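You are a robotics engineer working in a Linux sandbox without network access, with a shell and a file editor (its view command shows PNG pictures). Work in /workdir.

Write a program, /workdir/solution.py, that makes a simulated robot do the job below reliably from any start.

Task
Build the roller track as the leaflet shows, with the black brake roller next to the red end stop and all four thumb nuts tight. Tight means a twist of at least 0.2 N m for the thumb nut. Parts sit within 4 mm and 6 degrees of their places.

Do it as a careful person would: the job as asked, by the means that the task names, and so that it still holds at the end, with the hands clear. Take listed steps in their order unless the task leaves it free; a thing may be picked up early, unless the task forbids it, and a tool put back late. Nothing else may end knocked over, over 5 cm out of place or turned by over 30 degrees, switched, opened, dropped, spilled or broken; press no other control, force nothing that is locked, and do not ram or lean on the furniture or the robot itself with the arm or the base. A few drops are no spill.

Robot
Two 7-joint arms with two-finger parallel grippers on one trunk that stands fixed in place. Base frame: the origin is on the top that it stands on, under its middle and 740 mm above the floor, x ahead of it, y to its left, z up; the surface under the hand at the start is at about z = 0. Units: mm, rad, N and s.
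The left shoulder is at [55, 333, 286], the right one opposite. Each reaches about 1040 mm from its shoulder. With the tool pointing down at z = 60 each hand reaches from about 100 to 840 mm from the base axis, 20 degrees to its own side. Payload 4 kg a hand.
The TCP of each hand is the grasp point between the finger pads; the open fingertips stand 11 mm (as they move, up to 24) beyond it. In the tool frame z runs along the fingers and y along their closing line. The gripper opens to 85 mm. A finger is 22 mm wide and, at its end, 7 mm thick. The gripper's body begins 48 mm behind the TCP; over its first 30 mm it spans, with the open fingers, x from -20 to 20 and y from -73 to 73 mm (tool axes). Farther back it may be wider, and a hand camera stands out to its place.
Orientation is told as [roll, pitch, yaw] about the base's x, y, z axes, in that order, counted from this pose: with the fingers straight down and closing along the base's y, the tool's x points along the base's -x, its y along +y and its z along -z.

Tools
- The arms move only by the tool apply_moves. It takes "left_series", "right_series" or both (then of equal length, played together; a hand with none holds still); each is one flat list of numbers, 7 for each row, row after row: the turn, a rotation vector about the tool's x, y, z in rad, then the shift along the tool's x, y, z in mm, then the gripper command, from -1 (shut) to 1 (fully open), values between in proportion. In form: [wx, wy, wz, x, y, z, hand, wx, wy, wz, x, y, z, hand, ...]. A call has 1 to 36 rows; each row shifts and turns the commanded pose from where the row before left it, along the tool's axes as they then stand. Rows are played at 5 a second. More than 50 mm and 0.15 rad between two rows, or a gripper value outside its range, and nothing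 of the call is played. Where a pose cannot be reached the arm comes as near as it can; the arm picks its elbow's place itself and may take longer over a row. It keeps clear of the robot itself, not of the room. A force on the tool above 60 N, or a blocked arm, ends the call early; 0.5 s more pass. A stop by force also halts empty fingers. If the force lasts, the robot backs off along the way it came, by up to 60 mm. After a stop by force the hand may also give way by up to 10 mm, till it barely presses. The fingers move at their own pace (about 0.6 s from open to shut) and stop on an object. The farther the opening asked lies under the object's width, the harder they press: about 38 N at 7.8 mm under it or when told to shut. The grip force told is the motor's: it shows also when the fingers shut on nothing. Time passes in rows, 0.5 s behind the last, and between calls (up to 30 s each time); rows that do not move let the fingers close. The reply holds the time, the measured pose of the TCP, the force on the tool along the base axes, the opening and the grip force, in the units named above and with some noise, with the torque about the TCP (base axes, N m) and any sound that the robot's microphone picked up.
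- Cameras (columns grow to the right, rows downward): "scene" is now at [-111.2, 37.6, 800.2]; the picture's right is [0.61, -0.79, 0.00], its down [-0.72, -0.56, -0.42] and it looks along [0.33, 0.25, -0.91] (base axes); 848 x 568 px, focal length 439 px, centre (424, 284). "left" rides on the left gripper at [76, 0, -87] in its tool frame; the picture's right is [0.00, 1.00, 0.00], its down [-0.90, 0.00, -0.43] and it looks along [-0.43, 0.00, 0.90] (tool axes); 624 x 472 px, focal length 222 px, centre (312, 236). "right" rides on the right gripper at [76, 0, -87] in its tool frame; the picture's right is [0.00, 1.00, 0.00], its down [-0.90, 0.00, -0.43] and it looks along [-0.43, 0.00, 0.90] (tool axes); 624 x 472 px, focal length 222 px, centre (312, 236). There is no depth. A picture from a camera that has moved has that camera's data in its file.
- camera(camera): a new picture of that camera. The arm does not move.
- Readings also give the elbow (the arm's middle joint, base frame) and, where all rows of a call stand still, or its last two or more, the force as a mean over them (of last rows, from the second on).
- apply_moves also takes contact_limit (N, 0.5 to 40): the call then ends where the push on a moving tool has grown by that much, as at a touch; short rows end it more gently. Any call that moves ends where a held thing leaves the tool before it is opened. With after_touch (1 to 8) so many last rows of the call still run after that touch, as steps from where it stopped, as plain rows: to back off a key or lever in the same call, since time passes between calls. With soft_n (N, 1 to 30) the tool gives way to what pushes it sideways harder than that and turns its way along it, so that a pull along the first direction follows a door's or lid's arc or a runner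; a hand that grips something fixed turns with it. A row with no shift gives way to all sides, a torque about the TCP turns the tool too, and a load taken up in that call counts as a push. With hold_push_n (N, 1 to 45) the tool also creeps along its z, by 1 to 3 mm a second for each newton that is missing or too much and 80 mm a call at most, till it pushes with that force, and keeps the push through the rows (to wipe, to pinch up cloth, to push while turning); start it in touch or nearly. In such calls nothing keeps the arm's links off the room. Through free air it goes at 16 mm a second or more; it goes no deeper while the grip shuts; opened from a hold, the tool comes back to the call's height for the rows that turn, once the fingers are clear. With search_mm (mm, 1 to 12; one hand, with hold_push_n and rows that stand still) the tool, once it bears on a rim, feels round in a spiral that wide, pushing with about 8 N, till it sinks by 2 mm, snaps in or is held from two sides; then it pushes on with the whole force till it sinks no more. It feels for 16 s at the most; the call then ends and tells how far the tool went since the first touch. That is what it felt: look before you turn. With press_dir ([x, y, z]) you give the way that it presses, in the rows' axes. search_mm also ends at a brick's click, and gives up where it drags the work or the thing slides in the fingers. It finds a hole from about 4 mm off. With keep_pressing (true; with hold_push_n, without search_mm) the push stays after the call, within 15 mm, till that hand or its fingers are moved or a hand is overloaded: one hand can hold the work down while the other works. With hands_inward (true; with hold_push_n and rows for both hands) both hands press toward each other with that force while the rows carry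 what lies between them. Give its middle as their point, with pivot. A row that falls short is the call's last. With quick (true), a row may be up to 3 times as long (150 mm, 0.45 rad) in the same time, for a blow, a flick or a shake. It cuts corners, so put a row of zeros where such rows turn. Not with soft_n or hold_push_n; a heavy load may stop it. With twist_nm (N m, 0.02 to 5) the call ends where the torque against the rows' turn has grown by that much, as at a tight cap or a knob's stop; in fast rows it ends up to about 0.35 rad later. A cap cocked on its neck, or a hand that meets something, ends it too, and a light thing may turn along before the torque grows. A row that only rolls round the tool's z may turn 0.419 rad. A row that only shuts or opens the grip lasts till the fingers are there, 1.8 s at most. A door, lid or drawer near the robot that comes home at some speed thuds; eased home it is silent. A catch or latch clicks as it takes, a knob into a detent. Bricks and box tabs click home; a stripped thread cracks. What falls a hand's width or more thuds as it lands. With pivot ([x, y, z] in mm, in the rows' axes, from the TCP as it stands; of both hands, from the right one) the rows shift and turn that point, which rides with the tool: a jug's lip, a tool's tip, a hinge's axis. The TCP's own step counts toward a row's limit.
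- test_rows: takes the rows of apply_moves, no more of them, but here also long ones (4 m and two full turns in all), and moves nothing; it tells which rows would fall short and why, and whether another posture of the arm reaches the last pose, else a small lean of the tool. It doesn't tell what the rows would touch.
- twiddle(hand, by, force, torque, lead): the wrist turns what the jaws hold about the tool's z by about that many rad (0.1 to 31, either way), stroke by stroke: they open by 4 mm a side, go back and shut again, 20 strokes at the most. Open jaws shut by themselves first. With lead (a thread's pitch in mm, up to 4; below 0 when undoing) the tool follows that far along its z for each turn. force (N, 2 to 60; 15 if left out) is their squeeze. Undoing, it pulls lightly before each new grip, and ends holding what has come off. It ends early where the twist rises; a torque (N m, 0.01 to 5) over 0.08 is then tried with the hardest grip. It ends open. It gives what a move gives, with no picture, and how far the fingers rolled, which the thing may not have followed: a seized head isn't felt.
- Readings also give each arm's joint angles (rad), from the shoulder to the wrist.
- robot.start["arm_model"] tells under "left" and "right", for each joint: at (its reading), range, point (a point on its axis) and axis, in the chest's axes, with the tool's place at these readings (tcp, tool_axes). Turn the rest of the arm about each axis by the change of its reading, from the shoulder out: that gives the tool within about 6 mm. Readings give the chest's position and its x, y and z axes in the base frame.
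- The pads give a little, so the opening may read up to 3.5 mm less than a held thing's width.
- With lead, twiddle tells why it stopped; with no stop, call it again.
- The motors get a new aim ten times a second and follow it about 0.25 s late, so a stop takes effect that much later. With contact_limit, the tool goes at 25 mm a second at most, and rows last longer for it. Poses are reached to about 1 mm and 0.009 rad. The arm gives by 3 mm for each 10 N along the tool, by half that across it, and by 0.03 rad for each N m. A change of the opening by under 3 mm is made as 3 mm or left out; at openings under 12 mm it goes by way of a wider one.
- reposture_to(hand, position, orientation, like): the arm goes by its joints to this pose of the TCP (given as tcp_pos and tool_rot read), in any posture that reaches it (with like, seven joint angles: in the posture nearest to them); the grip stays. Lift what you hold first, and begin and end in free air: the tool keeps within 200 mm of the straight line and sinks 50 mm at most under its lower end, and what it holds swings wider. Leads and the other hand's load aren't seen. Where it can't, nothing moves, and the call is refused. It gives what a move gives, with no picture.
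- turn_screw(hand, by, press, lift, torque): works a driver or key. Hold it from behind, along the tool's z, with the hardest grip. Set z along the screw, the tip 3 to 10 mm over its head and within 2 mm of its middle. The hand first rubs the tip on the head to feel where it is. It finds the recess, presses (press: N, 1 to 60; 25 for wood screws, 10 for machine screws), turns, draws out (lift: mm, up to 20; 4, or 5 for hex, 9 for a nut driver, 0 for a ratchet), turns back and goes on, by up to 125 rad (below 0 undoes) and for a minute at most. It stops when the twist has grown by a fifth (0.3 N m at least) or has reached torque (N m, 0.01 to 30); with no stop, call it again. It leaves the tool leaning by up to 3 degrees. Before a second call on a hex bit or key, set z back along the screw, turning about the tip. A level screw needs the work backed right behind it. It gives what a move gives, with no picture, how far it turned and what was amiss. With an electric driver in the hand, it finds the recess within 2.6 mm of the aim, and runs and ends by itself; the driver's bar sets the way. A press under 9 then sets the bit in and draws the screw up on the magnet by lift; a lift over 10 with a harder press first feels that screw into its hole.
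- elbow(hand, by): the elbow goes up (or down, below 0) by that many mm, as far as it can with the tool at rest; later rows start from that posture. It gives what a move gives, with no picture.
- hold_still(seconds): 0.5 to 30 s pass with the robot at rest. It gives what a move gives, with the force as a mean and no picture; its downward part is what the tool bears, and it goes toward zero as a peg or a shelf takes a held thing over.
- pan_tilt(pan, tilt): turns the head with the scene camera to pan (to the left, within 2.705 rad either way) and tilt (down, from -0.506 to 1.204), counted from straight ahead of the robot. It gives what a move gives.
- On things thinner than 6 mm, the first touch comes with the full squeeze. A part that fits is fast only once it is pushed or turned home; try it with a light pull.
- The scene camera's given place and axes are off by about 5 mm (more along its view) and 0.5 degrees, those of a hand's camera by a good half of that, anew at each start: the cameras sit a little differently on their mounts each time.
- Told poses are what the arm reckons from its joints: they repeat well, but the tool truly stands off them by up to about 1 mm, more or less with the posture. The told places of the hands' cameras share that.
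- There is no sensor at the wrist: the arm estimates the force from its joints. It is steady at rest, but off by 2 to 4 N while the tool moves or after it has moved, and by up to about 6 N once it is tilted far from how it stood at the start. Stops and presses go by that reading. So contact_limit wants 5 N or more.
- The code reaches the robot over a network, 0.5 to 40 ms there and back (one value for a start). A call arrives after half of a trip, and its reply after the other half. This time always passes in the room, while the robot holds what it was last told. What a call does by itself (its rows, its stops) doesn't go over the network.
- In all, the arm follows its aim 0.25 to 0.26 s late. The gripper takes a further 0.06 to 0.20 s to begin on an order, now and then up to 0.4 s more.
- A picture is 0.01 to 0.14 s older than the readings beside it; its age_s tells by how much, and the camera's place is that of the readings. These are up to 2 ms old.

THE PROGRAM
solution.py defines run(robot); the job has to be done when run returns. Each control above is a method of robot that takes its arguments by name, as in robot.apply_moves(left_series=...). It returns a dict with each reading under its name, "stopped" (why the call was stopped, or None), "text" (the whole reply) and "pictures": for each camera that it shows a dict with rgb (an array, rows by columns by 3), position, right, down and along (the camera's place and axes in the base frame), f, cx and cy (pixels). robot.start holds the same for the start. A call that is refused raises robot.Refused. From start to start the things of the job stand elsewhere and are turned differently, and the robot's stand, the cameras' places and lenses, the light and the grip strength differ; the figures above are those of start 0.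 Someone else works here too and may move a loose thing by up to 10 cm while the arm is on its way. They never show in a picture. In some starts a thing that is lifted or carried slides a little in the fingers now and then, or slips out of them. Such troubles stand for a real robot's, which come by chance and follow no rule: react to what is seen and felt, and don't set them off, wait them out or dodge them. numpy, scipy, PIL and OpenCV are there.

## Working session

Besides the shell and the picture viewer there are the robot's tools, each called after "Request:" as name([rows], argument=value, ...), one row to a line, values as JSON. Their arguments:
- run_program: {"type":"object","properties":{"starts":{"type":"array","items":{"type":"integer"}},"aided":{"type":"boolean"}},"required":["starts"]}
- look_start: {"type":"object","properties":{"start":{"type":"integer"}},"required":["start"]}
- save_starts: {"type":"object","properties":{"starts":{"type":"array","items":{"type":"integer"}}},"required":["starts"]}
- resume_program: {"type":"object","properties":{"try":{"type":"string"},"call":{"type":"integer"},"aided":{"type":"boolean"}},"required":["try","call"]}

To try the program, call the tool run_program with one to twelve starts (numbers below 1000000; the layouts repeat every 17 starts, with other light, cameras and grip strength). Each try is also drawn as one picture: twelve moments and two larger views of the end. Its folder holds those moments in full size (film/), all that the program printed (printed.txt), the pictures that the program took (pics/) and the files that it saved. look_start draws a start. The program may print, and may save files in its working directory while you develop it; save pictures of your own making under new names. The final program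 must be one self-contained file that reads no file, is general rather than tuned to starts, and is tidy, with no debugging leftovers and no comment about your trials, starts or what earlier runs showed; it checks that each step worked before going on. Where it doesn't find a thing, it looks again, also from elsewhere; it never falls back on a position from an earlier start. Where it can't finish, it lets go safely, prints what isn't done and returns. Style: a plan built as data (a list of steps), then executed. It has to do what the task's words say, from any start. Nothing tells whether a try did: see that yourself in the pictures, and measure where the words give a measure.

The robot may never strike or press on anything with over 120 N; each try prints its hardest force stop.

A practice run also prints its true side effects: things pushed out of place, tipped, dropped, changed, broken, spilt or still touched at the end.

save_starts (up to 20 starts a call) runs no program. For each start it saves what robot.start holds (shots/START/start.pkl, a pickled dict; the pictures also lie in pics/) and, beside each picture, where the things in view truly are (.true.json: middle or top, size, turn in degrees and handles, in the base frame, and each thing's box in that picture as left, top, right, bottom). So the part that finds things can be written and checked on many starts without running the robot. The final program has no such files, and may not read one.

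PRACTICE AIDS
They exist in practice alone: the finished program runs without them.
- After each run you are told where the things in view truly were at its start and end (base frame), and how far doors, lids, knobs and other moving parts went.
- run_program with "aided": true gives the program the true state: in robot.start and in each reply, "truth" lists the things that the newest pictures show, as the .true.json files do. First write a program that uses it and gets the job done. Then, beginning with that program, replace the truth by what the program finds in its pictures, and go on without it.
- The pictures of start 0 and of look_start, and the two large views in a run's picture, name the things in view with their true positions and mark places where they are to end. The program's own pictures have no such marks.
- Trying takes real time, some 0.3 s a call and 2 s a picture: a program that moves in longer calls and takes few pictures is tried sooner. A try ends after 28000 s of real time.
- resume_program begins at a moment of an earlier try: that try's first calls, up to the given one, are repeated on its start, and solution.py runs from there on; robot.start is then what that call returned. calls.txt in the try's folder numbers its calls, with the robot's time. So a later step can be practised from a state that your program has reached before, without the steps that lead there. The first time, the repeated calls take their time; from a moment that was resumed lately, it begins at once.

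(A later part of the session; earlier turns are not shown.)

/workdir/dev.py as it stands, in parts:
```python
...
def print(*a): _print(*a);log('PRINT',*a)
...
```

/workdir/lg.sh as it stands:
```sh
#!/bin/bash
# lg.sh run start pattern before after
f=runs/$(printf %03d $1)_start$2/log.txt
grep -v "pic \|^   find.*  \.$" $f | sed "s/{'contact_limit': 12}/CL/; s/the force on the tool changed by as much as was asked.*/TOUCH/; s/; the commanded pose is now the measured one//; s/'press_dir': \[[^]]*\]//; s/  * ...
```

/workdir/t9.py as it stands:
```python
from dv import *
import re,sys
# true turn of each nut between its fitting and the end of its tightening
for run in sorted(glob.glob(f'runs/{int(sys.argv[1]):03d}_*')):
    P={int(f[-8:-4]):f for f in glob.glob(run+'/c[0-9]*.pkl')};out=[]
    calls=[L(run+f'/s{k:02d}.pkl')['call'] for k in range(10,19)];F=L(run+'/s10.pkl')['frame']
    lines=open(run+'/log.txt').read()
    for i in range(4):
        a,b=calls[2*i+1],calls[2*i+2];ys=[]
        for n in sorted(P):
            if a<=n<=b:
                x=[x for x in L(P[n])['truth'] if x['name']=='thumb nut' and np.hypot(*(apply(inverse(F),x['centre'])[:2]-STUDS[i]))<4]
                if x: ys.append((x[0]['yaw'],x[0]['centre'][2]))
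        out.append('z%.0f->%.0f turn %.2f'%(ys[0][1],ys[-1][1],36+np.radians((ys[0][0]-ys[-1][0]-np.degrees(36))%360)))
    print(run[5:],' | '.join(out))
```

```bash
cd /workdir && sed -n 400,810p src/60_job.py
```

```text
    def tiltings(self, part, lying, spot, tilt=1.25):
        """Ways to lay a fallen nut on a spot, turned toward upright by an angle. The leaning hand needs room."""
        goal = flat_pose(*spot[:2, 3], 12 if tilt else part.levels[0], heading(spot)) @ pitched(-tilt)
        for move in self.moves(part, lying, goal, turns=part.turns[:1]):
            overhang = self.room.overhang(move.lying @ move.grip) + self.room.overhang(goal @ move.grip)
            yield replace(move, cost=move.cost + 3 * overhang, relay=True)

    def rightings(self, part, lying, _):
        """Ways to turn a fallen nut toward upright, or to take it to where that can be done."""
        moves = []
        for spot in islice(self.free_spots(part, lying[:3, 3], [0.0]), 0, 72, 12):
            for yaw, tilt in product(np.arange(0, 2 * np.pi, np.pi / 3), (1.25, 0)):
                there, onward = list(self.tiltings(part, lying, spot @ flat_pose(0, 0, 0, yaw), tilt)), 0.0
                if there and (part is UPSIDE_DOWN or not tilt):
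                    then = ON_ITS_RIM if tilt else part
                    laid = flat_pose(*spot[:2, 3], then.levels[0], yaw)
                    onward = min((move.cost for move in self.tiltings(then, laid, laid)), default=np.inf)
                moves += [replace(move, cost=move.cost + onward / 2 + 3 * (not tilt)) for move in there]
        return [move for move in moves if np.isfinite(move.cost)]

    def sweeps(self, part, lying, _):
        """Ways to push a nut out from between the ends of the bars. The hand leans away from the nearer stud."""
        x, y, _ = apply(inverse(self.frame), lying[:3, 3])
        behind = max(x - 30, SLOTS[5] + 25) if x > 0 else min(x + 30, SLOTS[0] - 28)
        tips = self.frame @ nudge([behind, 0.8 * np.clip(y, -48, 48), 10, y / 130, 0, 0])
        goal = pose(self.frame[:3, 0] * (np.sign(x) * (BAR_END + 30) - behind)) @ lying
        moves = []
        for arm, yaw in product(self.arms, (0, np.pi)):
            grip = inverse(lying) @ tips @ tool_pose(0, 0, finger_tip(0), yaw)
            tools = np.array([lying, goal, lifted(part, lying), lifted(part, goal)]) @ grip
            cost = 2 + effort(arm, self.room, tools, hand_spheres(30)).max() + self.distance_cost(arm, tools)[0]
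            moves += [Move(cost, arm, part, lying, goal, grip, sweep=True)] * int(np.isfinite(cost))
        return moves

    def choose(self, pieces, goal):
        """The best move that the robot can make with any of the pieces. What lies on the frame comes first."""
        for usual in (self.moves, self.relays):
            moves = []
            for piece in pieces:
                part = piece.part
                kinds = [self.rightings if part.tipped else self.exchanges if part.upright else usual]
                if self.in_pocket(part, piece.pose):
                    kinds = [self.sweeps] + kinds * (part is NUT)
                bonus = 3 * piece.quality + 5 * self.on_frame(piece.pose, part.half[0])
                moves += [replace(move, cost=move.cost - bonus)
                          for ways in kinds for move in ways(part, piece.pose, goal)]
            for move in sorted(moves, key=lambda move: move.cost)[:30]:
                self.use(move.arm)
                pick, put = (lifted(move.part, placed) @ move.grip for placed in (move.lying, move.goal))
                if move.arm.can_pass([pick, move.lying @ move.grip, pick, put, move.goal @ move.grip]) and (
                        move.taking is None or self.other(move.arm).can_pass([move.goal @ move.taking], later=True)):
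                    self.move = move
                    return move
        return None

    # ------------------------------------------------------------ handling parts

    def approach(self, part, goal):
        """Bring a hand over a part, and measure the part from there."""
        pictures, fresh = self.pictures(part), None
        for _ in range(40):
            view = fresh or next(pictures, None)
            if view is None:
                break
            pieces = self.find(part, view)
            if view is fresh:
                pieces = [piece for piece in pieces if piece.is_at(move.lying)] or pieces
            move = self.choose(pieces, goal)
            if move is None:
                fresh = None
                continue
            arm, kind = move.arm, move.part
            over = above(move.lying @ move.grip, kind.opening)
            for older in self.views:
                older.outdated.append(move.lying)
            measured = view is fresh and apart(view.tool, over) < 25 and angle_between(view.tool, over) < 0.3
            arm.opening = kind.opening
            if arm.parked or not measured:
                self.travel(arm, over)
            if measured:
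                return move
            fresh = self.look(arm, part in self.upset or self.on_frame(move.lying, kind.half[0]))
        raise Trouble(f"no {part.name} found within reach")

    def sidestep(self, part, lying):
        """How far the fingers keep off a roller's middle, to pass a close neighbour."""
        if part not in ROLLERS:
            return 0.0
        pieces = [piece for kind in ROLLERS for piece in self.find(kind, self.views[0])]
        others = [apply(inverse(lying), piece.pose[:3, 3]) for piece in pieces]
        return -1.6 * np.sign(sum(np.sign(y) for x, y, _ in others if abs(x) < 60 and 20 < abs(y) < 41))

    def pick(self, move):
        """Grip a part, and see where along it the fingers have closed."""
        arm, part = move.arm, move.part
        grip = move.lying @ flat_pose(0, self.sidestep(part, move.lying), 0) @ move.grip
        arm.settle(raised(grip, part.half[2] - part.tip_level + 12), 0.9 if part in ROLLERS else 1.8)
        arm.reach_down(grip[2, 3])
        arm.grip(0)
        if not arm.holds(part):
            raise Trouble(f"the fingers did not get the {part.name}")
        along, _, up = apply(move.grip @ inverse(arm.tool), move.lying[:3, 3])
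        arm.load = part, inverse(move.grip) @ flat_pose(along, 0, up)
        if part.tipped:    # down here its outline is lost in the hand's shadow
            return
        self.measure_load(arm, arm.look(), [1.5, 0.4, 0.3, 0.002, 0.004, 0.003], min(part.half[0], 110))
        if apart(arm.tool @ arm.load[1], move.lying) > 15:
            self.release(arm, part.opening)
            raise Trouble(f"the {part.name} no longer lies where it was seen")

    @staticmethod
    def measure_load(arm, view, spread=(1.0, 0.4, 1.5, 0.003, 0.02, 0.003), reach=45):
        """Update how the part sits in the fingers. A large slide or turn needs clear evidence."""
        part, hold = arm.load
        expected = view.tool @ hold
        best, share = fit(view, part.model, expected, spread, (5, 3, 2, 2))
        guesses = [] if NUT in (part, part.upright) else [slid(view, part, expected, reach)]
        if share < 0.5:
            guesses += [expected @ nudge([slide, 0, drop, 0, tilt, 0])
                        for slide, drop, tilt in product((0, -8, 8), (0, -6), (0, -0.15, 0.15))]
        for guess in guesses:
            placed, other = fit(view, part.model, guess, [4, 0.4, 3, 0.003, 0.05, 0.003], (10, 6, 3, 2))
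            if other > share + 0.12 or np.linalg.norm((guess - expected)[:3, 3]) > 8 and other > share + 0.02:
                best, share = placed, other
        if share < 0.3:
            raise Trouble(f"the {part.name} is not in the fingers as it should be")
        arm.load = part, inverse(view.tool) @ best

    def insert(self, step, move):
        """Carry the part over its seat, measure both in one picture, and set it in."""
        arm, part = move.arm, step.part
        turned = inverse(self.frame @ flat_pose(*step.seat)) @ move.goal
        outward = self.frame[:3, 1] * np.sign(step.seat[1]) * (part is RAIL)
        hover = pose(-24 * outward) @ lifted(part, move.goal) @ flat_pose(22 * (part is NUT), 0, 0)
        lead = (STUD_TOP if part in (RAIL, NUT) else BAR_TOP) + part.half[2] + 7 - step.seat[2]
        ends = np.outer((-1, 1), [{RAIL: STUD_X, NUT: 0}.get(part, BAR_Y), 0, 0]) - UP * part.half[2]
        for _ in range(3):
            if self.on_frame(arm.tool) and arm.is_caught():
                return
            self.travel(arm, hover @ inverse(arm.load[1]))
            view = arm.look()
            self.measure_load(arm, view)
            hold = arm.load[1]
            seat = self.seat_in(view, step, [(part.body, view.tool @ hold)]) @ turned @ inverse(hold)
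            if np.isinf(effort(arm, self.room, seat[None], hand_spheres(part.opening))[0]):
                break
            arm.settle(raised(seat, lead), 0.6, apply(hold, ends))
            arm.sink(seat[2, 3])
            if part is RAIL and arm.tool[2, 3] < seat[2, 3] + 8:
                arm.jiggle()
            if not arm.holds(part):
                break
            if arm.tool[2, 3] < seat[2, 3] + (3.5 if part in (RAIL, NUT) else 7) and apart(arm.tool, seat) < 4:
                return
        if not (arm.holds(part) and self.on_frame(arm.tool) and arm.is_caught()):
            raise Trouble(f"the {part.name} did not go into its seat")

    def hand_over(self, move):
        """Pass a fallen part to the other hand, which gets it upright, and lay it down again."""
        giver, taker, part = move.arm, self.other(move.arm), move.part
        self.travel(giver, move.goal @ inverse(giver.load[1]))
        self.measure_load(giver, giver.look())
        grip = giver.tool @ giver.load[1] @ move.taking
        taker.opening = part.upright.opening + 12
        self.travel(taker, grip @ STAND_OFF)
        if not taker.ease(grip):
            taker.grip(0)
        leaving = giver if taker.holds(part.upright) else taker
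        taker.load = part.upright, inverse(move.taking) @ ON_SIDE
        leaving.load = None
        leaving.grip(part.opening if leaving is giver else part.upright.opening + 12)
        self.arm = self.other(leaving)
        leaving.line(leaving.aim @ STAND_OFF)
        self.recover()

    def sweep(self, move):
        """Push a nut out of the frame with shut fingers, and look."""
        arm, start = move.arm, move.lying @ move.grip
        self.travel(arm, above(start, 0))
        arm.grip(0)
        arm.settle(raised(start, 62), 1.2)
        arm.lower(start[2, 3])
        arm.press(between(arm.aim, move.goal @ inverse(move.lying) @ arm.aim, 5.0))
        arm.line(raised(arm.aim, 65))
        return self.release(arm, move.part.opening)

    def set_down(self, arm, spot):
        """Lay the part on the table."""
        self.travel(arm, lifted(arm.load[0], spot) @ inverse(arm.load[1]))
        with suppress(Trouble):
            self.measure_load(arm, arm.look())
        arm.ease(raised(spot, -2) @ inverse(arm.load[1]))

    def release(self, arm, opening, in_depth=False):
        """Let go, rise and look at the place."""
        arm.load = None
        arm.grip(opening)
        arm.line(above(arm.aim, opening), 20)
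        return self.look(arm, in_depth)

    def recover(self):
        """After trouble: empty the hand with care, and see how things stand."""
        arm = self.arm
        if arm is None or arm.parked:
            return
        with suppress(Trouble):
            self.use(arm)
        if arm.load is not None and arm.holds(arm.load[0]):
            part, hold = arm.load
            placed = arm.aim @ hold
            yaws = heading(placed) + np.array([0, -0.8, 0.8, 1.6])
            spots = list(islice(self.free_spots(part, placed[:3, 3], yaws), 400))
            costs = [effort(arm, self.room, [spot, lifted(part, spot)] @ inverse(hold), arm.spheres).max()
                     + row_count(arm.polar_now(), arm.polar([spot] @ inverse(hold))[0]) / 30 for spot in spots]
            for index in np.argsort(costs)[:np.isfinite(costs).sum()][:15:5]:
                with suppress(Trouble, self.robot.Refused):
                    self.set_down(arm, spots[index])
                    break
            if arm.holds(part):
                arm.ease(raised(arm.aim, part.half[2] - (arm.aim @ hold)[2, 3] - 2))
        self.release(arm, max(arm.width + 7, 34))

    # ------------------------------------------------------------ the plan's actions

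    def survey(self, _):
        """Find the frame, the wall and the leaflet."""
        if self.views:
            pan, tilt = self.robot.start["head pan, tilt"]
            self.robot.pan_tilt(pan=pan + 0.35 * (-1) ** len(self.views), tilt=min(tilt, 1.1))
            self.look_from_head()
        else:
            for view in [arm.first_view for arm in self.arms] + [View(self.robot.start["pictures"]["scene"])]:
                self.keep(view)
        score, frame = search_frame(self.views)
        if score < 0.4:
            raise Trouble("the frame is not in view")
        self.room.find_wall(frame)
        self.frame = flat_pose(*frame[:3, 3], heading(self.room.wall) - ACROSS)
        behind = TABLE.inside(self.frame @ flat_pose(0, 195, 0), 400, 135)
        score, self.room.leaflet = search_leaflet(self.views, TABLE, behind, self.frame, heading(self.room.wall))
        if score < 0.45:
            raise Trouble("the leaflet is not in view")

    def calibrate(self, _):
        """Let each hand see the frame from several sides; that measures the frame and the hand's camera."""
        tops = apply(self.frame, np.vstack(FRAME_TOPS))
        views = {}
        for arm in reversed(self.arms):
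            self.use(arm)
            arm.opening, arm.mount, views[arm] = 85, MOUNT, []
            for spin in sorted((0.9, 2.4, 3.9, 5.4), reverse=bool(arm.polar_now()[3] > np.pi)):
                cost, tool = self.viewpoint(arm, tops, 150, (spin - 0.3, spin, spin + 0.3))
                if cost < 7:
                    self.travel(arm, tool)
                    views[arm].append(arm.look())
        frame, doubt = self.frame, 20.0
        for arm in sorted(self.arms, key=lambda arm: np.linalg.norm(arm.shoulder - frame[:3, 3])):
            shifts = (0, -9, 9, -18, 18) if doubt > 1 else (0,)    # one edge of a slot can pass for the other
            results = [calibrate(views[arm], frame @ flat_pose(shift, 0, 0), doubt) for shift in shifts]
            error, measured, share = max(results, key=lambda result: result[2])
            if share < 0.45:
                raise Trouble("the frame was not seen well")
            arm.mount = MOUNT @ error
            for view in views[arm]:
                view.camera = view.tool @ arm.mount
                del view.free
            frame, doubt = levelled(measured), 0.7
        views = sum(views.values(), [])
        self.frame = frame if stop_end_votes(views, frame) > 0 else frame @ flat_pose(0, 0, 0, np.pi)
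        leaflet = self.room.leaflet
        window = Window(*leaflet[:2, 3], 300, 300, 2.5)
        score, place = search_leaflet(views, window, window.inside(leaflet, 40, 40), frame, heading(leaflet))
        self.room.leaflet = place if score > 0.6 else leaflet
        for view in views:
            self.room.note(view)
        self.views.appendleft(views[-1])

    def fit(self, step):
        """Take a part to its seat, by way of a spot on the table if no hand reaches both."""
        part, goal = step.part, self.frame @ flat_pose(*step.seat)
        for _ in range(6):
            move = self.approach(part, goal)
            if move.sweep:
                self.sweep(move)
                continue
            placed = self.seated(step, self.views[0]) if overlap(part, move.lying, goal) else None
            if placed is None:
                self.pick(move)
                if move.taking is not None:
                    self.hand_over(move)
                    continue
                if move.relay:
                    self.set_down(move.arm, move.goal)
                    self.release(move.arm, move.part.opening)
                    continue
                self.insert(step, move)
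                placed = self.seated(step, self.release(move.arm, part.opening, part is RAIL))
            if placed is not None:
                self.fitted[step] = placed
                return
            break
        raise Trouble(f"the {part.name} is not in its seat")

    def wrenches(self, stud):
        """For each hand and lean, the ranges of yaws in which it can turn a nut, each with its worth."""
        backs = grid((-7, 0, 7), np.array([-1, 1]) * (NUT.opening / 2 + 15), [finger_tip(NUT.opening) - 6])
        for arm, lean in product(self.arms, (0, -0.3, 0.3, -0.42, 0.42)):
            grip = NUT.grip(0, lean)
            room_for_elbow = self.room.to_wall(np.array([arm.shoulder, (arm.shoulder + stud) / 2])).min()
            half = np.clip((room_for_elbow - 140) / 130, 1.2, 2.4)
            yaws = np.arctan2(*(stud - arm.shoulder)[1::-1]) + np.pi + np.arange(-half, half + 0.01, 0.1)
            tools = np.array([flat_pose(*stud, yaw) @ grip for yaw in yaws])
            free = (arm.leeway(tools) > 0.05) & (self.room.clearance(tools, hand_spheres(NUT.opening)) > 12)
            x, y, _ = ride(inverse(self.frame) @ tools, backs).T
            past_stop = ((np.abs(x - SLOTS[5]) > STOP.half[1] + 3) | (np.abs(y) > STOP.half[0] + 3)).all(0)
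            worth = (0.3 if lean else 1) * (1.5 if arm is self.arm else 1)
            for usable, share in ((free & past_stop, 1), (free, 0.05)):    # open fingers can brush the end stop
                for low, high in stretches(yaws, usable):
                    if high - low > 0.55:
                        yield share * worth * (high - low), Wrench(arm, stud, lean, low, high)

    def tighten(self, step):
        """Run a nut down and on past its seat, until the pads slip and the wrist feels it resist."""
        stud = apply(self.frame, [*step.seat[:2], NUT_TIGHT + 0.5])
        _, wrench = max(self.wrenches(stud), key=lambda way: way[0], default=(0, None))
        if wrench is None:
            raise Trouble("no hand can turn this nut")
        arm = wrench.arm
        self.use(arm)
        arm.opening = NUT.opening
        over = above(wrench.tool(wrench.yaw), NUT.opening)
        if apart(arm.aim, over) > 8 or angle_between(arm.aim, over) > 0.1:
            self.travel(arm, over)
            self.look(arm)
        nut = self.seated(step, self.views[0])
        if nut is None:
            fitting = next(other for other in PLAN if other.seat == step.seat)
            self.fitted.pop(fitting, None)
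            self.turned[step.seat] = 0.0
            self.fit(fitting)
            raise Trouble("the nut had left its stud")
        wrench.put_on(nut)
        for _ in range(4):    # the thread may take only after some turns
            goal = max(THREAD + OVERRUN, self.turned[step.seat] + 2 * np.pi)
            while self.turned[step.seat] < goal:
                self.turned[step.seat] += wrench.turn(goal + 0.3 - self.turned[step.seat])
            tight = wrench.meets_resistance()
            if tight:
                break
        wrench.turn(1.5)    # a stop by twist eases back a little, so a plain stroke comes last
        if self.seated(step, self.release(arm, NUT.opening)) is None or not tight:
            raise Trouble("the nut is not tight")

    def inspect(self, _):
        """See that all parts are still in their seats."""
        unseen = list(self.fitted)
        for target in (None, *unseen):
            if target is None:
                view = self.look_at(self.frame[:3, 3], 120, 190)
            elif target in unseen:
                view = self.look_at(self.fitted[target][:3, 3], 40, 150)
            else:
                continue
            unseen = [step for step in unseen if view is None or self.seated(step, view) is None]
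        if unseen:
            raise Trouble("not confirmed: " + ", ".join(step.text for step in unseen))

    def leave(self):
        for arm in sorted(self.arms, key=lambda arm: arm is not self.arm):
            with suppress(Trouble):
                self.park(arm)

    def carry_out(self, step):
        """Try a step several times. Returns whether it is done."""
        for attempt in range(1 if step.action == "inspect" else ATTEMPTS):
            self.attempt, self.move = attempt, None
            try:
                getattr(self, step.action)(step)
                return True
            except (Trouble, self.robot.Refused) as trouble:
                print(f"{step.text}: {trouble}")
                self.upset.add(step.part)
                self.failed += [self.move] if self.move else []
            with suppress(Trouble, self.robot.Refused):
                self.recover()
        return False


def overlap(part, a, b):
    """Whether two poses of a part can only be the same piece."""
    along, across = np.abs(apply(inverse(b), a[:3, 3])[:2])
    return along < 1.2 * part.half[0] and across < part.half[1] + 6


def stretches(values, chosen):
    """The first and the last value of each unbroken run of chosen ones."""
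    changes = np.flatnonzero(np.diff(np.concatenate([[0], chosen, [0]])))
    return zip(values[changes[::2]], values[changes[1::2] - 1])


def run(robot):
    job = Job(robot)
    left_to_do = list(PLAN)
    while left_to_do and job.carry_out(left_to_do[0]):
        left_to_do.pop(0)
    if job.frame is not None:
        job.leave()
    print("Not done: " + "; ".join(step.text for step in left_to_do) if left_to_do else "The track is built.")
```

```bash
cd /workdir && df -h . | tail -1 && ls | head -100 && du -sh tries 2>/dev/null; cat build.py; python3 -m pyflakes sol.py 2>&1 | head
```

```text
/dev/vda        252G  4.8G   77G   6% /
_e.py
_res.py
_spots.py
_t.py
_t2.py
a1.py
a2.py
a3.py
a4.py
a5.py
a6.py
a7.py
a8.py
build.py
c13.pkl
c13b.pkl
cs.py
dev.py
dv.py
e1.py
ed.py
ev.py
frames.pkl
geo.py
lay.pkl
lay.py
lg.sh
m1.py
m7.pkl
mock.py
mont.py
pics
res.py
runs
shots
sol.py
solution.py
src
src_013
src_016
src_028
src_032
src_037
src_041
src_052
start0
state007.pkl
t1.py
t10.py
t11.py
t12.py
t13.py
t14.py
t15.py
t16.py
t17.py
t18.py
t2.py
t3.py
t4.py
t5.py
t6.py
t7.py
t8.py
t9.py
v
x1.py
x10.py
x2.py
x3.py
x4.py
x5.py
x6.py
x7.py
x8.py
x9.py
xlib.py
import glob,sys
t=''.join(open(f).read() for f in sorted(glob.glob('src/*.py'))).rstrip()+'\n'
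open('sol.py','w').write(t)
if len(sys.argv)>1:
    open('solution.py','w').write(t+''.join('\n\n'+open(f).read() for f in sys.argv[1:] if f!='final'))
python3.13: No module named pyflakes
```

```bash
cd /workdir && cat > lint.py <<'E'
import ast,collections,re
s=open('sol.py').read()
t=ast.parse(s)
words=collections.Counter(re.findall(r'[A-Za-z_]\w*',s))
names=set()
for n in ast.walk(t):
    if isinstance(n,(ast.FunctionDef,ast.ClassDef)): names.add(n.name)
    elif isinstance(n,ast.Name) and isinstance(n.ctx,ast.Store): names.add(n.id)
    elif isinstance(n,ast.Attribute) and isinstance(n.ctx,ast.Store): names.add(n.attr)
    elif isinstance(n,ast.alias): names.add(n.asname or n.name)
    elif isinstance(n,ast.arg): names.add(n.arg)
print('once:',[n for n in names if words[n]<2])
for f in ast.walk(t):
    if isinstance(f,ast.FunctionDef):
        st={n.id for n in ast.walk(f) if isinstance(n,ast.Name) and isinstance(n.ctx,ast.Store)}|{a.arg for a in f.args.args}
        ld={n.id for n in ast.walk(f) if isinstance(n,ast.Name) and isinstance(n.ctx,ast.Load)}
        u=st-ld-{'_','self'}
        if u: print(f.name,u)
E
python3 build.py dev.py; python3 lint.py; cat dev.py; du -sh runs; ls runs | tail -20
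```

```text
once: []
import pickle as _pk, traceback as _tb, time as _tm
np.set_printoptions(precision=1,suppress=True,linewidth=200)
def p6(T): return np.r_[T[:3,3],1000*turn_vector(T[:3,:3])].round(1)
def p4(T): return None if T is None else np.r_[T[:3,3],np.degrees(heading(T)),np.degrees(np.arcsin(T[2,0]))].round(1)
_LOG=[None]
def log(*a):
    if _LOG[0] is None: _LOG[0]=open('log.txt','w')
    _print(*a,file=_LOG[0],flush=True)
import builtins as _bi
_print=_bi.print
def print(*a): _print(*a);log('PRINT',*a)
class Rec:
    def __init__(s,robot):
        s._r=robot;s.start=robot.start;s.Refused=robot.Refused;s.n=0;s.last=dict(robot.start);s.truth=robot.start.get('truth');s.job=None;s.t=0
    def __getattr__(s,name):
        def f(**k):
            try: r=getattr(s._r,name)(**k)
            except s.Refused as e:
                log('   REFUSED',name,e);raise
            s.n+=1;s.t=r.get('time_s',s.t)
            if r.get('truth'): s.truth=r['truth']
            if name=='camera':
                d=dict(r['pictures'][k['camera']]);d['st']={a:b for a,b in s.last.items() if a not in('pictures','truth')};d['truth']=r.get('truth');d['cam']=k['camera']
                for a in s.job.arms:
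                    if a.name==k['camera']: d['mount']=a.mount;d['load']=a.load and (a.load[0].name,a.load[1])
                d['frame']=s.job.frame
                d.pop('rgb');_pk.dump(d,open(f'c{s.n:04d}.pkl','wb'));log(f'   [{s.n} pic {k["camera"]}]')
            elif name!='test_rows':
                s.last={a:b for a,b in r.items() if a not in('pictures','truth')}
                extra=[l for l in r['text'].split('\n') if not l.startswith(('time_s','left_','right_','chest','head','left joints','right joints'))]
                h='left' if 'left_series' in k else 'right' if 'right_series' in k else k.get('hand','left')
                o={a:b for a,b in k.items() if not a.endswith('series')}
                log(f'   [{s.n} {name[:5]} {h[0]} {len(k.get(h+"_series",[]))//7} t={s.t}]',o or '',np.array(r[h+'_tcp_pos']),'w',r[h+'_width'],r[h+'_finger_force'],'F',np.array(r[h+'_contact_force']),'Tz',r[h+'_torque'][2],'q',np.array(r[h+'_joint angles'])[[0,1,2,6]],' | '.join(extra))
            elif 'fall short' in r['text']: log('   test',r['text'][:300].replace('\n',' | '))
            return r
        return f
def _wrap(cls,name,show):
    f=getattr(cls,name)
    def g(s,*a,**k):
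        r=f(s,*a,**k)
        try: m=show(s,r,*a,**k)
        except Exception as e: m='show failed '+repr(e)
        if m: log('  ',name,m)
        return r
    setattr(cls,name,g)
def _kind(p): return f' FALLEN{np.degrees(p.tipped):.0f}' if p.upright else ''
def _near(J,part,T):
    c=[x for x in (J.robot.truth or []) if x['name']==part.name]
    if not c or T is None: return ''
    x=min(c,key=lambda x:np.linalg.norm(np.array(x['centre'])-T[:3,3]))
    dy=(np.degrees(heading(T))-x['yaw']-(90 if part in(ROLLER,BRAKE,STOP) else 0)+90)%180-90
    return f" err {T[:3,3]-x['centre']}"+('' if part is NUT else f' {dy:.1f}')
_wrap(Job,'find',lambda s,r,part,v:f'{part.name} '+'; '.join(f'{x.quality:.2f}{_kind(x.part)} {p4(x.pose)}{_near(s,part,x.pose)}' for x in r)+' .')
_wrap(Job,'choose',lambda s,m,pl,g:('none' if pl else '') if m is None else f'{_kind(m.part)} {m.arm.name} {m.cost:.2f} {p4(m.lying)} lean {-np.arcsin(m.grip[0,2]):.1f} off {m.grip[0,3]:.0f} relay {m.relay} sweep {m.sweep}')
_ml=Job.measure_load
def _m(s,arm,v,*a):
    part,hold=arm.load;_ml(arm,v,*a);r=arm.load[1];log('   measure_load',p6(r@TOOL4),'change',p6(inverse(hold)@r)[[0,2,4]],_near(s,part,v.tool@r));return r
Job.measure_load=_m
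_wrap(Job,'seat_in',lambda s,r,v,st,h:f'{p6(inverse(s.frame@flat_pose(*st.seat))@r)}')
_wrap(Job,'seated',lambda s,r,st,v:f'{st.text} '+('NONE'+_near(s,st.part,s.frame@flat_pose(*st.seat)) if r is None else f'{p6(inverse(s.frame@flat_pose(*st.seat))@r)}'+_near(s,st.part,r)))
_wrap(Job,'calibrate',lambda s,r,st:f'{p4(s.frame)} '+' '.join(str(p6(inverse(MOUNT)@a.mount)) for a in s.arms)+' leaflet '+str(p4(s.room.leaflet)))
_wrap(Job,'survey',lambda s,r,st:f'{p4(s.frame)} wall {p4(s.room.wall)} leaflet '+str(p4(s.room.leaflet)))
TOOL4=pose([0,0,0],TOOL_DOWN)
_wrap(Wrench,'turn',lambda s,r,a:f'stroke {r:.1f} lean {s.lean}')
_wrap(Wrench,'meets_resistance',lambda s,r:f'{r}')
_co=Job.carry_out
def _c(s,step):
    s.robot.job=s;i=PLAN.index(step)
    log(f'== {i} {step.text} call {s.robot.n} t={s.robot.t} cpu={_tm.process_time():.0f}')
    _pk.dump(dict(frame=s.frame,room=s.room.__dict__,fitted={PLAN.index(k):v for k,v in s.fitted.items()},arm=s.arm and s.arm.name,
        arms=[dict(mount=a.mount,parked=a.parked,opening=a.opening,aim=a.aim) for a in s.arms],call=s.robot.n),open(f's{i:02d}.pkl','wb'))
    return _co(s,step)
Job.carry_out=_c
_run=run
def run(robot):
    r=Rec(robot)
    try: _run(r)
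    except Exception:
        log(_tb.format_exc());_print(_tb.format_exc()[-600:])
    log('END',r.n,r.t,'MB',__import__('resource').getrusage(0).ru_maxrss//1024)
2.9G	runs
041_start57
041_start74
042_start45
043_start45
044_start45
045_start45
046_start45
047_start45
048_start45
049_start45
050_start45
051_start45
052_start63
052_start64
052_start65
052_start66
052_start67
052_start68
052_start69
052_start70
```

Request:
run_program(starts=[71,72,73,75,76,77,78,79], aided=true)

```text
start 71: the program ran to its end; ended at 869 s after 550 calls; force stops 0; side effects: none; picture: runs/053_start71/film.png
truly, at the start (base frame, mm): track roller middle [415.0, 470.0, 22.0], turned 85.0 degrees; track roller middle [411.0, 427.0, 22.0], turned 85.0 degrees; track roller middle [403.0, 341.0, 22.0], turned 85.0 degrees; track roller middle [399.0, 299.0, 22.0], turned 85.0 degrees; brake roller middle [407.0, 390.0, 22.0], turned 85.0 degrees; end stop middle [447.0, -269.0, 26.0], turned -79.0 degrees; guide rail middle [430.0, 21.0, 16.0], turned 86.0 degrees; guide rail middle [189.0, -197.0, 16.0], turned -176.0 degrees; thumb nut middle [156.0, -314.0, 8.0], turned -166.0 degrees; thumb nut middle [150.0, -375.0, 8.0], turned -51.0 degrees; thumb nut middle [315.0, -262.0, 8.0], turned 99.0 degrees; thumb nut middle [422.0, -330.0, 8.0], turned -145.0 degrees; leaflet middle [592.0, 33.0, 133.0], turned -97.0 degrees; roller rest middle [407.0, 387.0, 6.0], turned -95.0 degrees
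truly, at the end (base frame, mm): track roller middle [305.0, 45.0, 30.0], turned 90.0 degrees; track roller middle [305.0, 95.0, 30.0], turned 90.0 degrees; track roller middle [306.0, 145.0, 30.0], turned 90.0 degrees; track roller middle [306.0, 195.0, 30.0], turned 90.0 degrees; brake roller middle [304.0, -5.0, 30.0], turned 90.0 degrees; end stop middle [306.0, -45.0, 40.0], turned -90.0 degrees; guide rail middle [374.0, 71.0, 56.0], turned 90.0 degrees; guide rail middle [237.0, 71.0, 56.0], turned -90.0 degrees; thumb nut middle [237.0, -82.0, 56.0], turned 110.0 degrees; thumb nut middle [373.0, -82.0, 56.0], turned -153.0 degrees; thumb nut middle [237.0, 222.0, 56.0], turned -29.0 degrees; thumb nut middle [373.0, 222.0, 56.0], turned -135.0 degrees; yellow route label middle [266.0, 756.0, 75.0], turned -90.0 degrees; purple route label middle [266.0, 817.0, 75.0], turned -90.0 degrees; narrow label roll middle [405.0, -605.0, 37.0], turned 0.0 degrees; print head middle [305.0, -605.0, 19.0], turned -90.0 degrees
fit thumb nut 4: stopped in row 4 (left hand): the held thing left the tool; the commanded pose is now the measured one
The track is built.

start 72: the program ran to its end; ended at 828 s after 486 calls; force stops 0; side effects: none; picture: runs/053_start72/film.png
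truly, at the start (base frame, mm): track roller middle [383.0, 825.0, 22.0], turned 75.0 degrees; track roller middle [372.0, 784.0, 22.0], turned 75.0 degrees; track roller middle [350.0, 701.0, 22.0], turned 75.0 degrees; track roller middle [339.0, 659.0, 22.0], turned 75.0 degrees; brake roller middle [362.0, 748.0, 22.0], turned 75.0 degrees; end stop middle [425.0, 29.0, 26.0], turned -71.0 degrees; guide rail middle [299.0, 215.0, 16.0], turned 175.0 degrees; guide rail middle [353.0, 132.0, 16.0], turned -176.0 degrees; thumb nut middle [87.0, 140.0, 8.0], turned -157.0 degrees; thumb nut middle [143.0, 128.0, 8.0], turned 90.0 degrees; thumb nut middle [239.0, 21.0, 8.0], turned 146.0 degrees; thumb nut middle [297.0, 15.0, 8.0], turned 114.0 degrees; network card middle [380.0, -100.0, 26.0], turned -90.0 degrees; roll guide middle [285.0, -75.0, 27.0], turned -90.0 degrees; roll guide middle [285.0, -125.0, 27.0], turned -90.0 degrees; peel bar middle [205.0, -95.0, 14.0], turned -90.0 degrees
truly, at the end (base frame, mm): track roller middle [305.0, 395.0, 30.0], turned 90.0 degrees; track roller middle [304.0, 445.0, 30.0], turned 90.0 degrees; track roller middle [304.0, 495.0, 30.0], turned 90.0 degrees; track roller middle [305.0, 545.0, 30.0], turned 90.0 degrees; brake roller middle [304.0, 345.0, 30.0], turned -90.0 degrees; end stop middle [305.0, 305.0, 40.0], turned -90.0 degrees; guide rail middle [237.0, 420.0, 56.0], turned -90.0 degrees; guide rail middle [373.0, 421.0, 56.0], turned -90.0 degrees; thumb nut middle [373.0, 268.0, 56.0], turned 119.0 degrees; thumb nut middle [237.0, 268.0, 56.0], turned 24.0 degrees; thumb nut middle [373.0, 572.0, 56.0], turned 150.0 degrees; thumb nut middle [237.0, 572.0, 56.0], turned -174.0 degrees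; spare printer cover middle [375.0, -695.0, 32.0], turned -90.0 degrees; battery pack middle [225.0, -730.0, 28.0], turned -90.0 degrees; bearing clip middle [215.0, -670.0, 9.0], turned -90.0 degrees; bearing clip middle [215.0, -615.0, 9.0], turned -90.0 degrees
The track is built.

start 73: the program ran to its end; ended at 980 s after 565 calls; force stops 0; side effects: none; picture: runs/053_start73/film.png
truly, at the start (base frame, mm): track roller middle [143.0, 811.0, 22.0], turned 127.0 degrees; track roller middle [169.0, 776.0, 22.0], turned 127.0 degrees; track roller middle [220.0, 707.0, 22.0], turned 127.0 degrees; track roller middle [246.0, 673.0, 22.0], turned 127.0 degrees; brake roller middle [191.0, 746.0, 22.0], turned 127.0 degrees; end stop middle [338.0, 37.0, 26.0], turned -172.0 degrees; guide rail middle [328.0, 205.0, 16.0], turned -1.0 degrees; guide rail middle [307.0, 152.0, 16.0], turned -1.0 degrees; thumb nut middle [98.0, 63.0, 8.0], turned -175.0 degrees; thumb nut middle [168.0, 86.0, 8.0], turned -2.0 degrees; thumb nut middle [286.0, 53.0, 8.0], turned 86.0 degrees; thumb nut middle [288.0, 5.0, 8.0], turned 84.0 degrees; leaflet middle [501.0, 472.0, 133.0], turned -86.0 degrees; network card middle [330.0, -100.0, 26.0], turned -90.0 degrees; roll guide middle [235.0, -75.0, 27.0], turned -90.0 degrees; roll guide middle [235.0, -125.0, 27.0], turned -90.0 degrees
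truly, at the end (base frame, mm): track roller middle [254.0, 396.0, 30.0], turned 90.0 degrees; track roller middle [254.0, 545.0, 30.0], turned 90.0 degrees; track roller middle [254.0, 445.0, 30.0], turned 90.0 degrees; track roller middle [255.0, 495.0, 30.0], turned 90.0 degrees; brake roller middle [254.0, 346.0, 30.0], turned 90.0 degrees; end stop middle [254.0, 305.0, 40.0], turned -90.0 degrees; guide rail middle [187.0, 420.0, 56.0], turned 90.0 degrees; guide rail middle [322.0, 421.0, 56.0], turned 90.0 degrees; thumb nut middle [323.0, 268.0, 56.0], turned 102.0 degrees; thumb nut middle [187.0, 268.0, 56.0], turned -74.0 degrees; thumb nut middle [187.0, 572.0, 56.0], turned 134.0 degrees; thumb nut middle [323.0, 572.0, 56.0], turned 135.0 degrees; spare printer cover middle [325.0, -695.0, 32.0], turned -90.0 degrees; battery pack middle [175.0, -730.0, 28.0], turned -90.0 degrees; bearing clip middle [165.0, -670.0, 9.0], turned -90.0 degrees; bearing clip middle [165.0, -615.0, 9.0], turned -90.0 degrees
fit the end stop: the end stop no longer lies where it was seen
The track is built.

start 75: the program ran to its end; ended at 898 s after 516 calls; force stops 0; side effects: none; picture: runs/053_start75/film.png
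truly, at the start (base frame, mm): track roller middle [284.0, 596.0, 22.0], turned 92.0 degrees; track roller middle [285.0, 553.0, 22.0], turned 92.0 degrees; track roller middle [288.0, 467.0, 22.0], turned 92.0 degrees; track roller middle [289.0, 424.0, 22.0], turned 92.0 degrees; brake roller middle [286.0, 515.0, 22.0], turned 92.0 degrees; end stop middle [558.0, -95.0, 26.0], turned -76.0 degrees; guide rail middle [281.0, -41.0, 16.0], turned 1.0 degrees; guide rail middle [247.0, -95.0, 16.0], turned -4.0 degrees; thumb nut middle [129.0, -149.0, 8.0], turned 2.0 degrees; thumb nut middle [132.0, -249.0, 8.0], turned 163.0 degrees; thumb nut middle [368.0, -198.0, 8.0], turned 29.0 degrees; thumb nut middle [294.0, -201.0, 8.0], turned 23.0 degrees; leaflet middle [564.0, 217.0, 133.0], turned -77.0 degrees; roller rest middle [287.0, 512.0, 6.0], turned -88.0 degrees
truly, at the end (base frame, mm): track roller middle [305.0, 145.0, 30.0], turned 90.0 degrees; track roller middle [305.0, 196.0, 30.0], turned 90.0 degrees; track roller middle [305.0, 245.0, 30.0], turned 90.0 degrees; track roller middle [305.0, 296.0, 30.0], turned 90.0 degrees; brake roller middle [304.0, 95.0, 30.0], turned 90.0 degrees; end stop middle [305.0, 55.0, 40.0], turned -90.0 degrees; guide rail middle [237.0, 170.0, 56.0], turned -90.0 degrees; guide rail middle [373.0, 169.0, 56.0], turned -90.0 degrees; thumb nut middle [237.0, 18.0, 56.0], turned -76.0 degrees; thumb nut middle [373.0, 18.0, 56.0], turned 36.0 degrees; thumb nut middle [237.0, 322.0, 56.0], turned 89.0 degrees; thumb nut middle [373.0, 322.0, 56.0], turned -7.0 degrees; yellow route label middle [266.0, 856.0, 75.0], turned -90.0 degrees; spare printer base middle [301.0, -720.0, 28.0], turned -90.0 degrees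; purple route label middle [266.0, 917.0, 75.0], turned -90.0 degrees; narrow label roll middle [405.0, -505.0, 37.0], turned 0.0 degrees
The track is built.

start 76: the program ran to its end; ended at 887 s after 520 calls; force stops 0; side effects: none; picture: runs/053_start76/film.png
truly, at the start (base frame, mm): track roller middle [188.0, 692.0, 22.0], turned 114.0 degrees; track roller middle [205.0, 653.0, 22.0], turned 114.0 degrees; track roller middle [240.0, 574.0, 22.0], turned 114.0 degrees; track roller middle [258.0, 535.0, 22.0], turned 114.0 degrees; brake roller middle [221.0, 618.0, 22.0], turned 114.0 degrees; end stop middle [437.0, -86.0, 26.0], turned 124.0 degrees; guide rail middle [241.0, 51.0, 16.0], turned 2.0 degrees; guide rail middle [335.0, 4.0, 16.0], turned 1.0 degrees; thumb nut middle [185.0, -52.0, 8.0], turned 153.0 degrees; thumb nut middle [108.0, -159.0, 8.0], turned 177.0 degrees; thumb nut middle [291.0, -52.0, 8.0], turned -5.0 degrees; thumb nut middle [283.0, -147.0, 8.0], turned 90.0 degrees; roller rest middle [222.0, 616.0, 6.0], turned -66.0 degrees; leaflet middle [574.0, 303.0, 133.0], turned -93.0 degrees; roll guide middle [285.0, -225.0, 27.0], turned -90.0 degrees; network card middle [380.0, -250.0, 26.0], turned -90.0 degrees
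truly, at the end (base frame, mm): track roller middle [305.0, 246.0, 30.0], turned 90.0 degrees; track roller middle [305.0, 295.0, 30.0], turned 90.0 degrees; track roller middle [306.0, 346.0, 30.0], turned 90.0 degrees; track roller middle [306.0, 396.0, 30.0], turned 90.0 degrees; brake roller middle [306.0, 195.0, 30.0], turned 90.0 degrees; end stop middle [306.0, 155.0, 40.0], turned 90.0 degrees; guide rail middle [237.0, 270.0, 56.0], turned -90.0 degrees; guide rail middle [373.0, 269.0, 56.0], turned -90.0 degrees; thumb nut middle [237.0, 118.0, 56.0], turned 102.0 degrees; thumb nut middle [373.0, 118.0, 56.0], turned -146.0 degrees; thumb nut middle [237.0, 422.0, 56.0], turned 31.0 degrees; thumb nut middle [373.0, 422.0, 56.0], turned 129.0 degrees; spare printer base middle [301.0, -620.0, 28.0], turned -90.0 degrees; bearing clip middle [215.0, -765.0, 9.0], turned -90.0 degrees; spare printer cover middle [375.0, -845.0, 32.0], turned -90.0 degrees; bearing clip middle [215.0, -820.0, 9.0], turned -90.0 degrees
fit guide rail 1: the fingers came down on something
The track is built.

start 77: the program ran to its end; ended at 888 s after 532 calls; force stops 0; side effects: none; picture: runs/053_start77/film.png
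truly, at the start (base frame, mm): track roller middle [176.0, 461.0, 22.0], turned 108.0 degrees; track roller middle [190.0, 420.0, 22.0], turned 108.0 degrees; track roller middle [216.0, 338.0, 22.0], turned 108.0 degrees; track roller middle [230.0, 297.0, 22.0], turned 108.0 degrees; brake roller middle [201.0, 384.0, 22.0], turned 108.0 degrees; end stop middle [415.0, -238.0, 26.0], turned -95.0 degrees; guide rail middle [101.0, -152.0, 16.0], turned 178.0 degrees; guide rail middle [340.0, -197.0, 16.0], turned 0.0 degrees; thumb nut middle [147.0, -256.0, 8.0], turned 91.0 degrees; thumb nut middle [288.0, -331.0, 8.0], turned 54.0 degrees; thumb nut middle [282.0, -253.0, 8.0], turned 60.0 degrees; thumb nut middle [500.0, -306.0, 8.0], turned -158.0 degrees; leaflet middle [548.0, 77.0, 133.0], turned -77.0 degrees; roller rest middle [202.0, 382.0, 6.0], turned -72.0 degrees
truly, at the end (base frame, mm): track roller middle [304.0, 96.0, 30.0], turned 90.0 degrees; track roller middle [305.0, 45.0, 30.0], turned 90.0 degrees; track roller middle [305.0, 145.0, 30.0], turned 90.0 degrees; track roller middle [305.0, 196.0, 30.0], turned 90.0 degrees; brake roller middle [304.0, -5.0, 30.0], turned 90.0 degrees; end stop middle [305.0, -45.0, 40.0], turned -90.0 degrees; guide rail middle [237.0, 69.0, 56.0], turned 90.0 degrees; guide rail middle [373.0, 69.0, 56.0], turned -90.0 degrees; thumb nut middle [237.0, 222.0, 56.0], turned -56.0 degrees; thumb nut middle [373.0, 222.0, 56.0], turned 133.0 degrees; thumb nut middle [237.0, -82.0, 56.0], turned -21.0 degrees; thumb nut middle [373.0, -82.0, 56.0], turned 100.0 degrees; purple route label middle [266.0, 817.0, 75.0], turned -90.0 degrees; narrow label roll middle [405.0, -605.0, 37.0], turned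 0.0 degrees; print head middle [305.0, -605.0, 19.0], turned -90.0 degrees; platen roller middle [229.0, -603.0, 17.0], turned 0.0 degrees
The track is built.

start 78: the program ran to its end; ended at 919 s after 543 calls; force stops 0; side effects: none; picture: runs/053_start78/film.png
truly, at the start (base frame, mm): track roller middle [342.0, 493.0, 22.0], turned 65.0 degrees; track roller middle [324.0, 454.0, 22.0], turned 65.0 degrees; track roller middle [287.0, 376.0, 22.0], turned 65.0 degrees; track roller middle [269.0, 337.0, 22.0], turned 65.0 degrees; brake roller middle [308.0, 420.0, 22.0], turned 65.0 degrees; end stop middle [396.0, -285.0, 26.0], turned -56.0 degrees; guide rail middle [340.0, -145.0, 16.0], turned 0.0 degrees; guide rail middle [340.0, -197.0, 16.0], turned 0.0 degrees; thumb nut middle [124.0, -137.0, 8.0], turned 79.0 degrees; thumb nut middle [162.0, -331.0, 8.0], turned 64.0 degrees; thumb nut middle [254.0, -263.0, 8.0], turned 118.0 degrees; thumb nut middle [472.0, -405.0, 8.0], turned -88.0 degrees; leaflet middle [560.0, 98.0, 133.0], turned -91.0 degrees; roller rest middle [307.0, 417.0, 6.0], turned -115.0 degrees; yellow route label middle [266.0, 756.0, 75.0], turned -90.0 degrees
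truly, at the end (base frame, mm): track roller middle [305.0, 195.0, 30.0], turned 90.0 degrees; track roller middle [305.0, 145.0, 30.0], turned 90.0 degrees; track roller middle [304.0, 45.0, 30.0], turned 90.0 degrees; track roller middle [304.0, 95.0, 30.0], turned 90.0 degrees; brake roller middle [305.0, -5.0, 30.0], turned 90.0 degrees; end stop middle [305.0, -45.0, 40.0], turned -90.0 degrees; guide rail middle [237.0, 69.0, 56.0], turned 90.0 degrees; guide rail middle [374.0, 69.0, 56.0], turned -90.0 degrees; thumb nut middle [237.0, 222.0, 56.0], turned -7.0 degrees; thumb nut middle [237.0, -82.0, 56.0], turned -23.0 degrees; thumb nut middle [373.0, 222.0, 56.0], turned 10.0 degrees; thumb nut middle [373.0, -82.0, 56.0], turned -51.0 degrees; purple route label middle [266.0, 817.0, 75.0], turned -90.0 degrees; narrow label roll middle [405.0, -605.0, 37.0], turned 0.0 degrees; print head middle [305.0, -605.0, 19.0], turned -90.0 degrees; platen roller middle [229.0, -603.0, 17.0], turned 0.0 degrees
fit thumb nut 4: the fingers did not get the thumb nut
fit thumb nut 4: stopped in row 13 (right hand): the held thing left the tool; the commanded pose is now the measured one
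The track is built.

start 79: the program ran to its end; ended at 816 s after 499 calls; force stops 0; side effects: none; picture: runs/053_start79/film.png
truly, at the start (base frame, mm): track roller middle [382.0, 505.0, 22.0], turned 80.0 degrees; track roller middle [375.0, 463.0, 22.0], turned 80.0 degrees; track roller middle [360.0, 378.0, 22.0], turned 80.0 degrees; track roller middle [353.0, 336.0, 22.0], turned 80.0 degrees; brake roller middle [368.0, 426.0, 22.0], turned 80.0 degrees; end stop middle [393.0, -277.0, 26.0], turned -87.0 degrees; guide rail middle [345.0, -145.0, 16.0], turned -5.0 degrees; guide rail middle [379.0, -211.0, 16.0], turned 2.0 degrees; thumb nut middle [63.0, -101.0, 8.0], turned -158.0 degrees; thumb nut middle [71.0, -208.0, 8.0], turned -167.0 degrees; thumb nut middle [157.0, -234.0, 8.0], turned 103.0 degrees; thumb nut middle [185.0, -290.0, 8.0], turned -103.0 degrees; leaflet middle [592.0, 201.0, 133.0], turned -88.0 degrees; roller rest middle [368.0, 423.0, 6.0], turned -100.0 degrees
truly, at the end (base frame, mm): track roller middle [306.0, 45.0, 30.0], turned 90.0 degrees; track roller middle [306.0, 96.0, 30.0], turned 90.0 degrees; track roller middle [306.0, 145.0, 30.0], turned 90.0 degrees; track roller middle [306.0, 196.0, 30.0], turned 90.0 degrees; brake roller middle [305.0, -5.0, 30.0], turned 90.0 degrees; end stop middle [305.0, -45.0, 40.0], turned -90.0 degrees; guide rail middle [238.0, 70.0, 56.0], turned -90.0 degrees; guide rail middle [374.0, 70.0, 56.0], turned 90.0 degrees; thumb nut middle [237.0, 222.0, 56.0], turned 164.0 degrees; thumb nut middle [373.0, 222.0, 56.0], turned 43.0 degrees; thumb nut middle [237.0, -82.0, 56.0], turned 97.0 degrees; thumb nut middle [373.0, -82.0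, 56.0], turned -96.0 degrees; yellow route label middle [266.0, 756.0, 75.0], turned -90.0 degrees; purple route label middle [266.0, 817.0, 75.0], turned -90.0 degrees; narrow label roll middle [405.0, -605.0, 37.0], turned 0.0 degrees; print head middle [305.0, -605.0, 19.0], turned -90.0 degrees
fit thumb nut 3: stopped in row 4 (left hand): the held thing left the tool; the commanded pose is now the measured one
The track is built.
```

```bash
cd /workdir && python3 t9.py 53; W=220 ./lg.sh 053 76 "came down" 25 6 2>/dev/null | cut -c1-230
```

```text
053_start71 z62->56 turn 38.38 | z62->56 turn 38.40 | z62->56 turn 38.38 | z62->56 turn 38.40
053_start72 z62->56 turn 38.43 | z62->56 turn 38.45 | z62->56 turn 38.45 | z62->56 turn 38.40
053_start73 z62->56 turn 38.43 | z62->56 turn 38.38 | z62->56 turn 38.38 | z62->56 turn 38.31
053_start75 z62->56 turn 38.59 | z62->56 turn 38.61 | z62->56 turn 38.62 | z62->56 turn 38.64
053_start76 z62->56 turn 38.21 | z62->56 turn 38.19 | z62->56 turn 38.26 | z62->56 turn 38.26
053_start77 z62->56 turn 38.68 | z62->56 turn 38.69 | z62->56 turn 38.69 | z62->56 turn 38.71
053_start78 z62->56 turn 38.41 | z62->56 turn 38.40 | z62->56 turn 38.43 | z62->56 turn 38.43
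053_start79 z62->56 turn 38.36 | z62->56 turn 38.41 | z62->56 turn 38.38 | z62->56 turn 38.40
```

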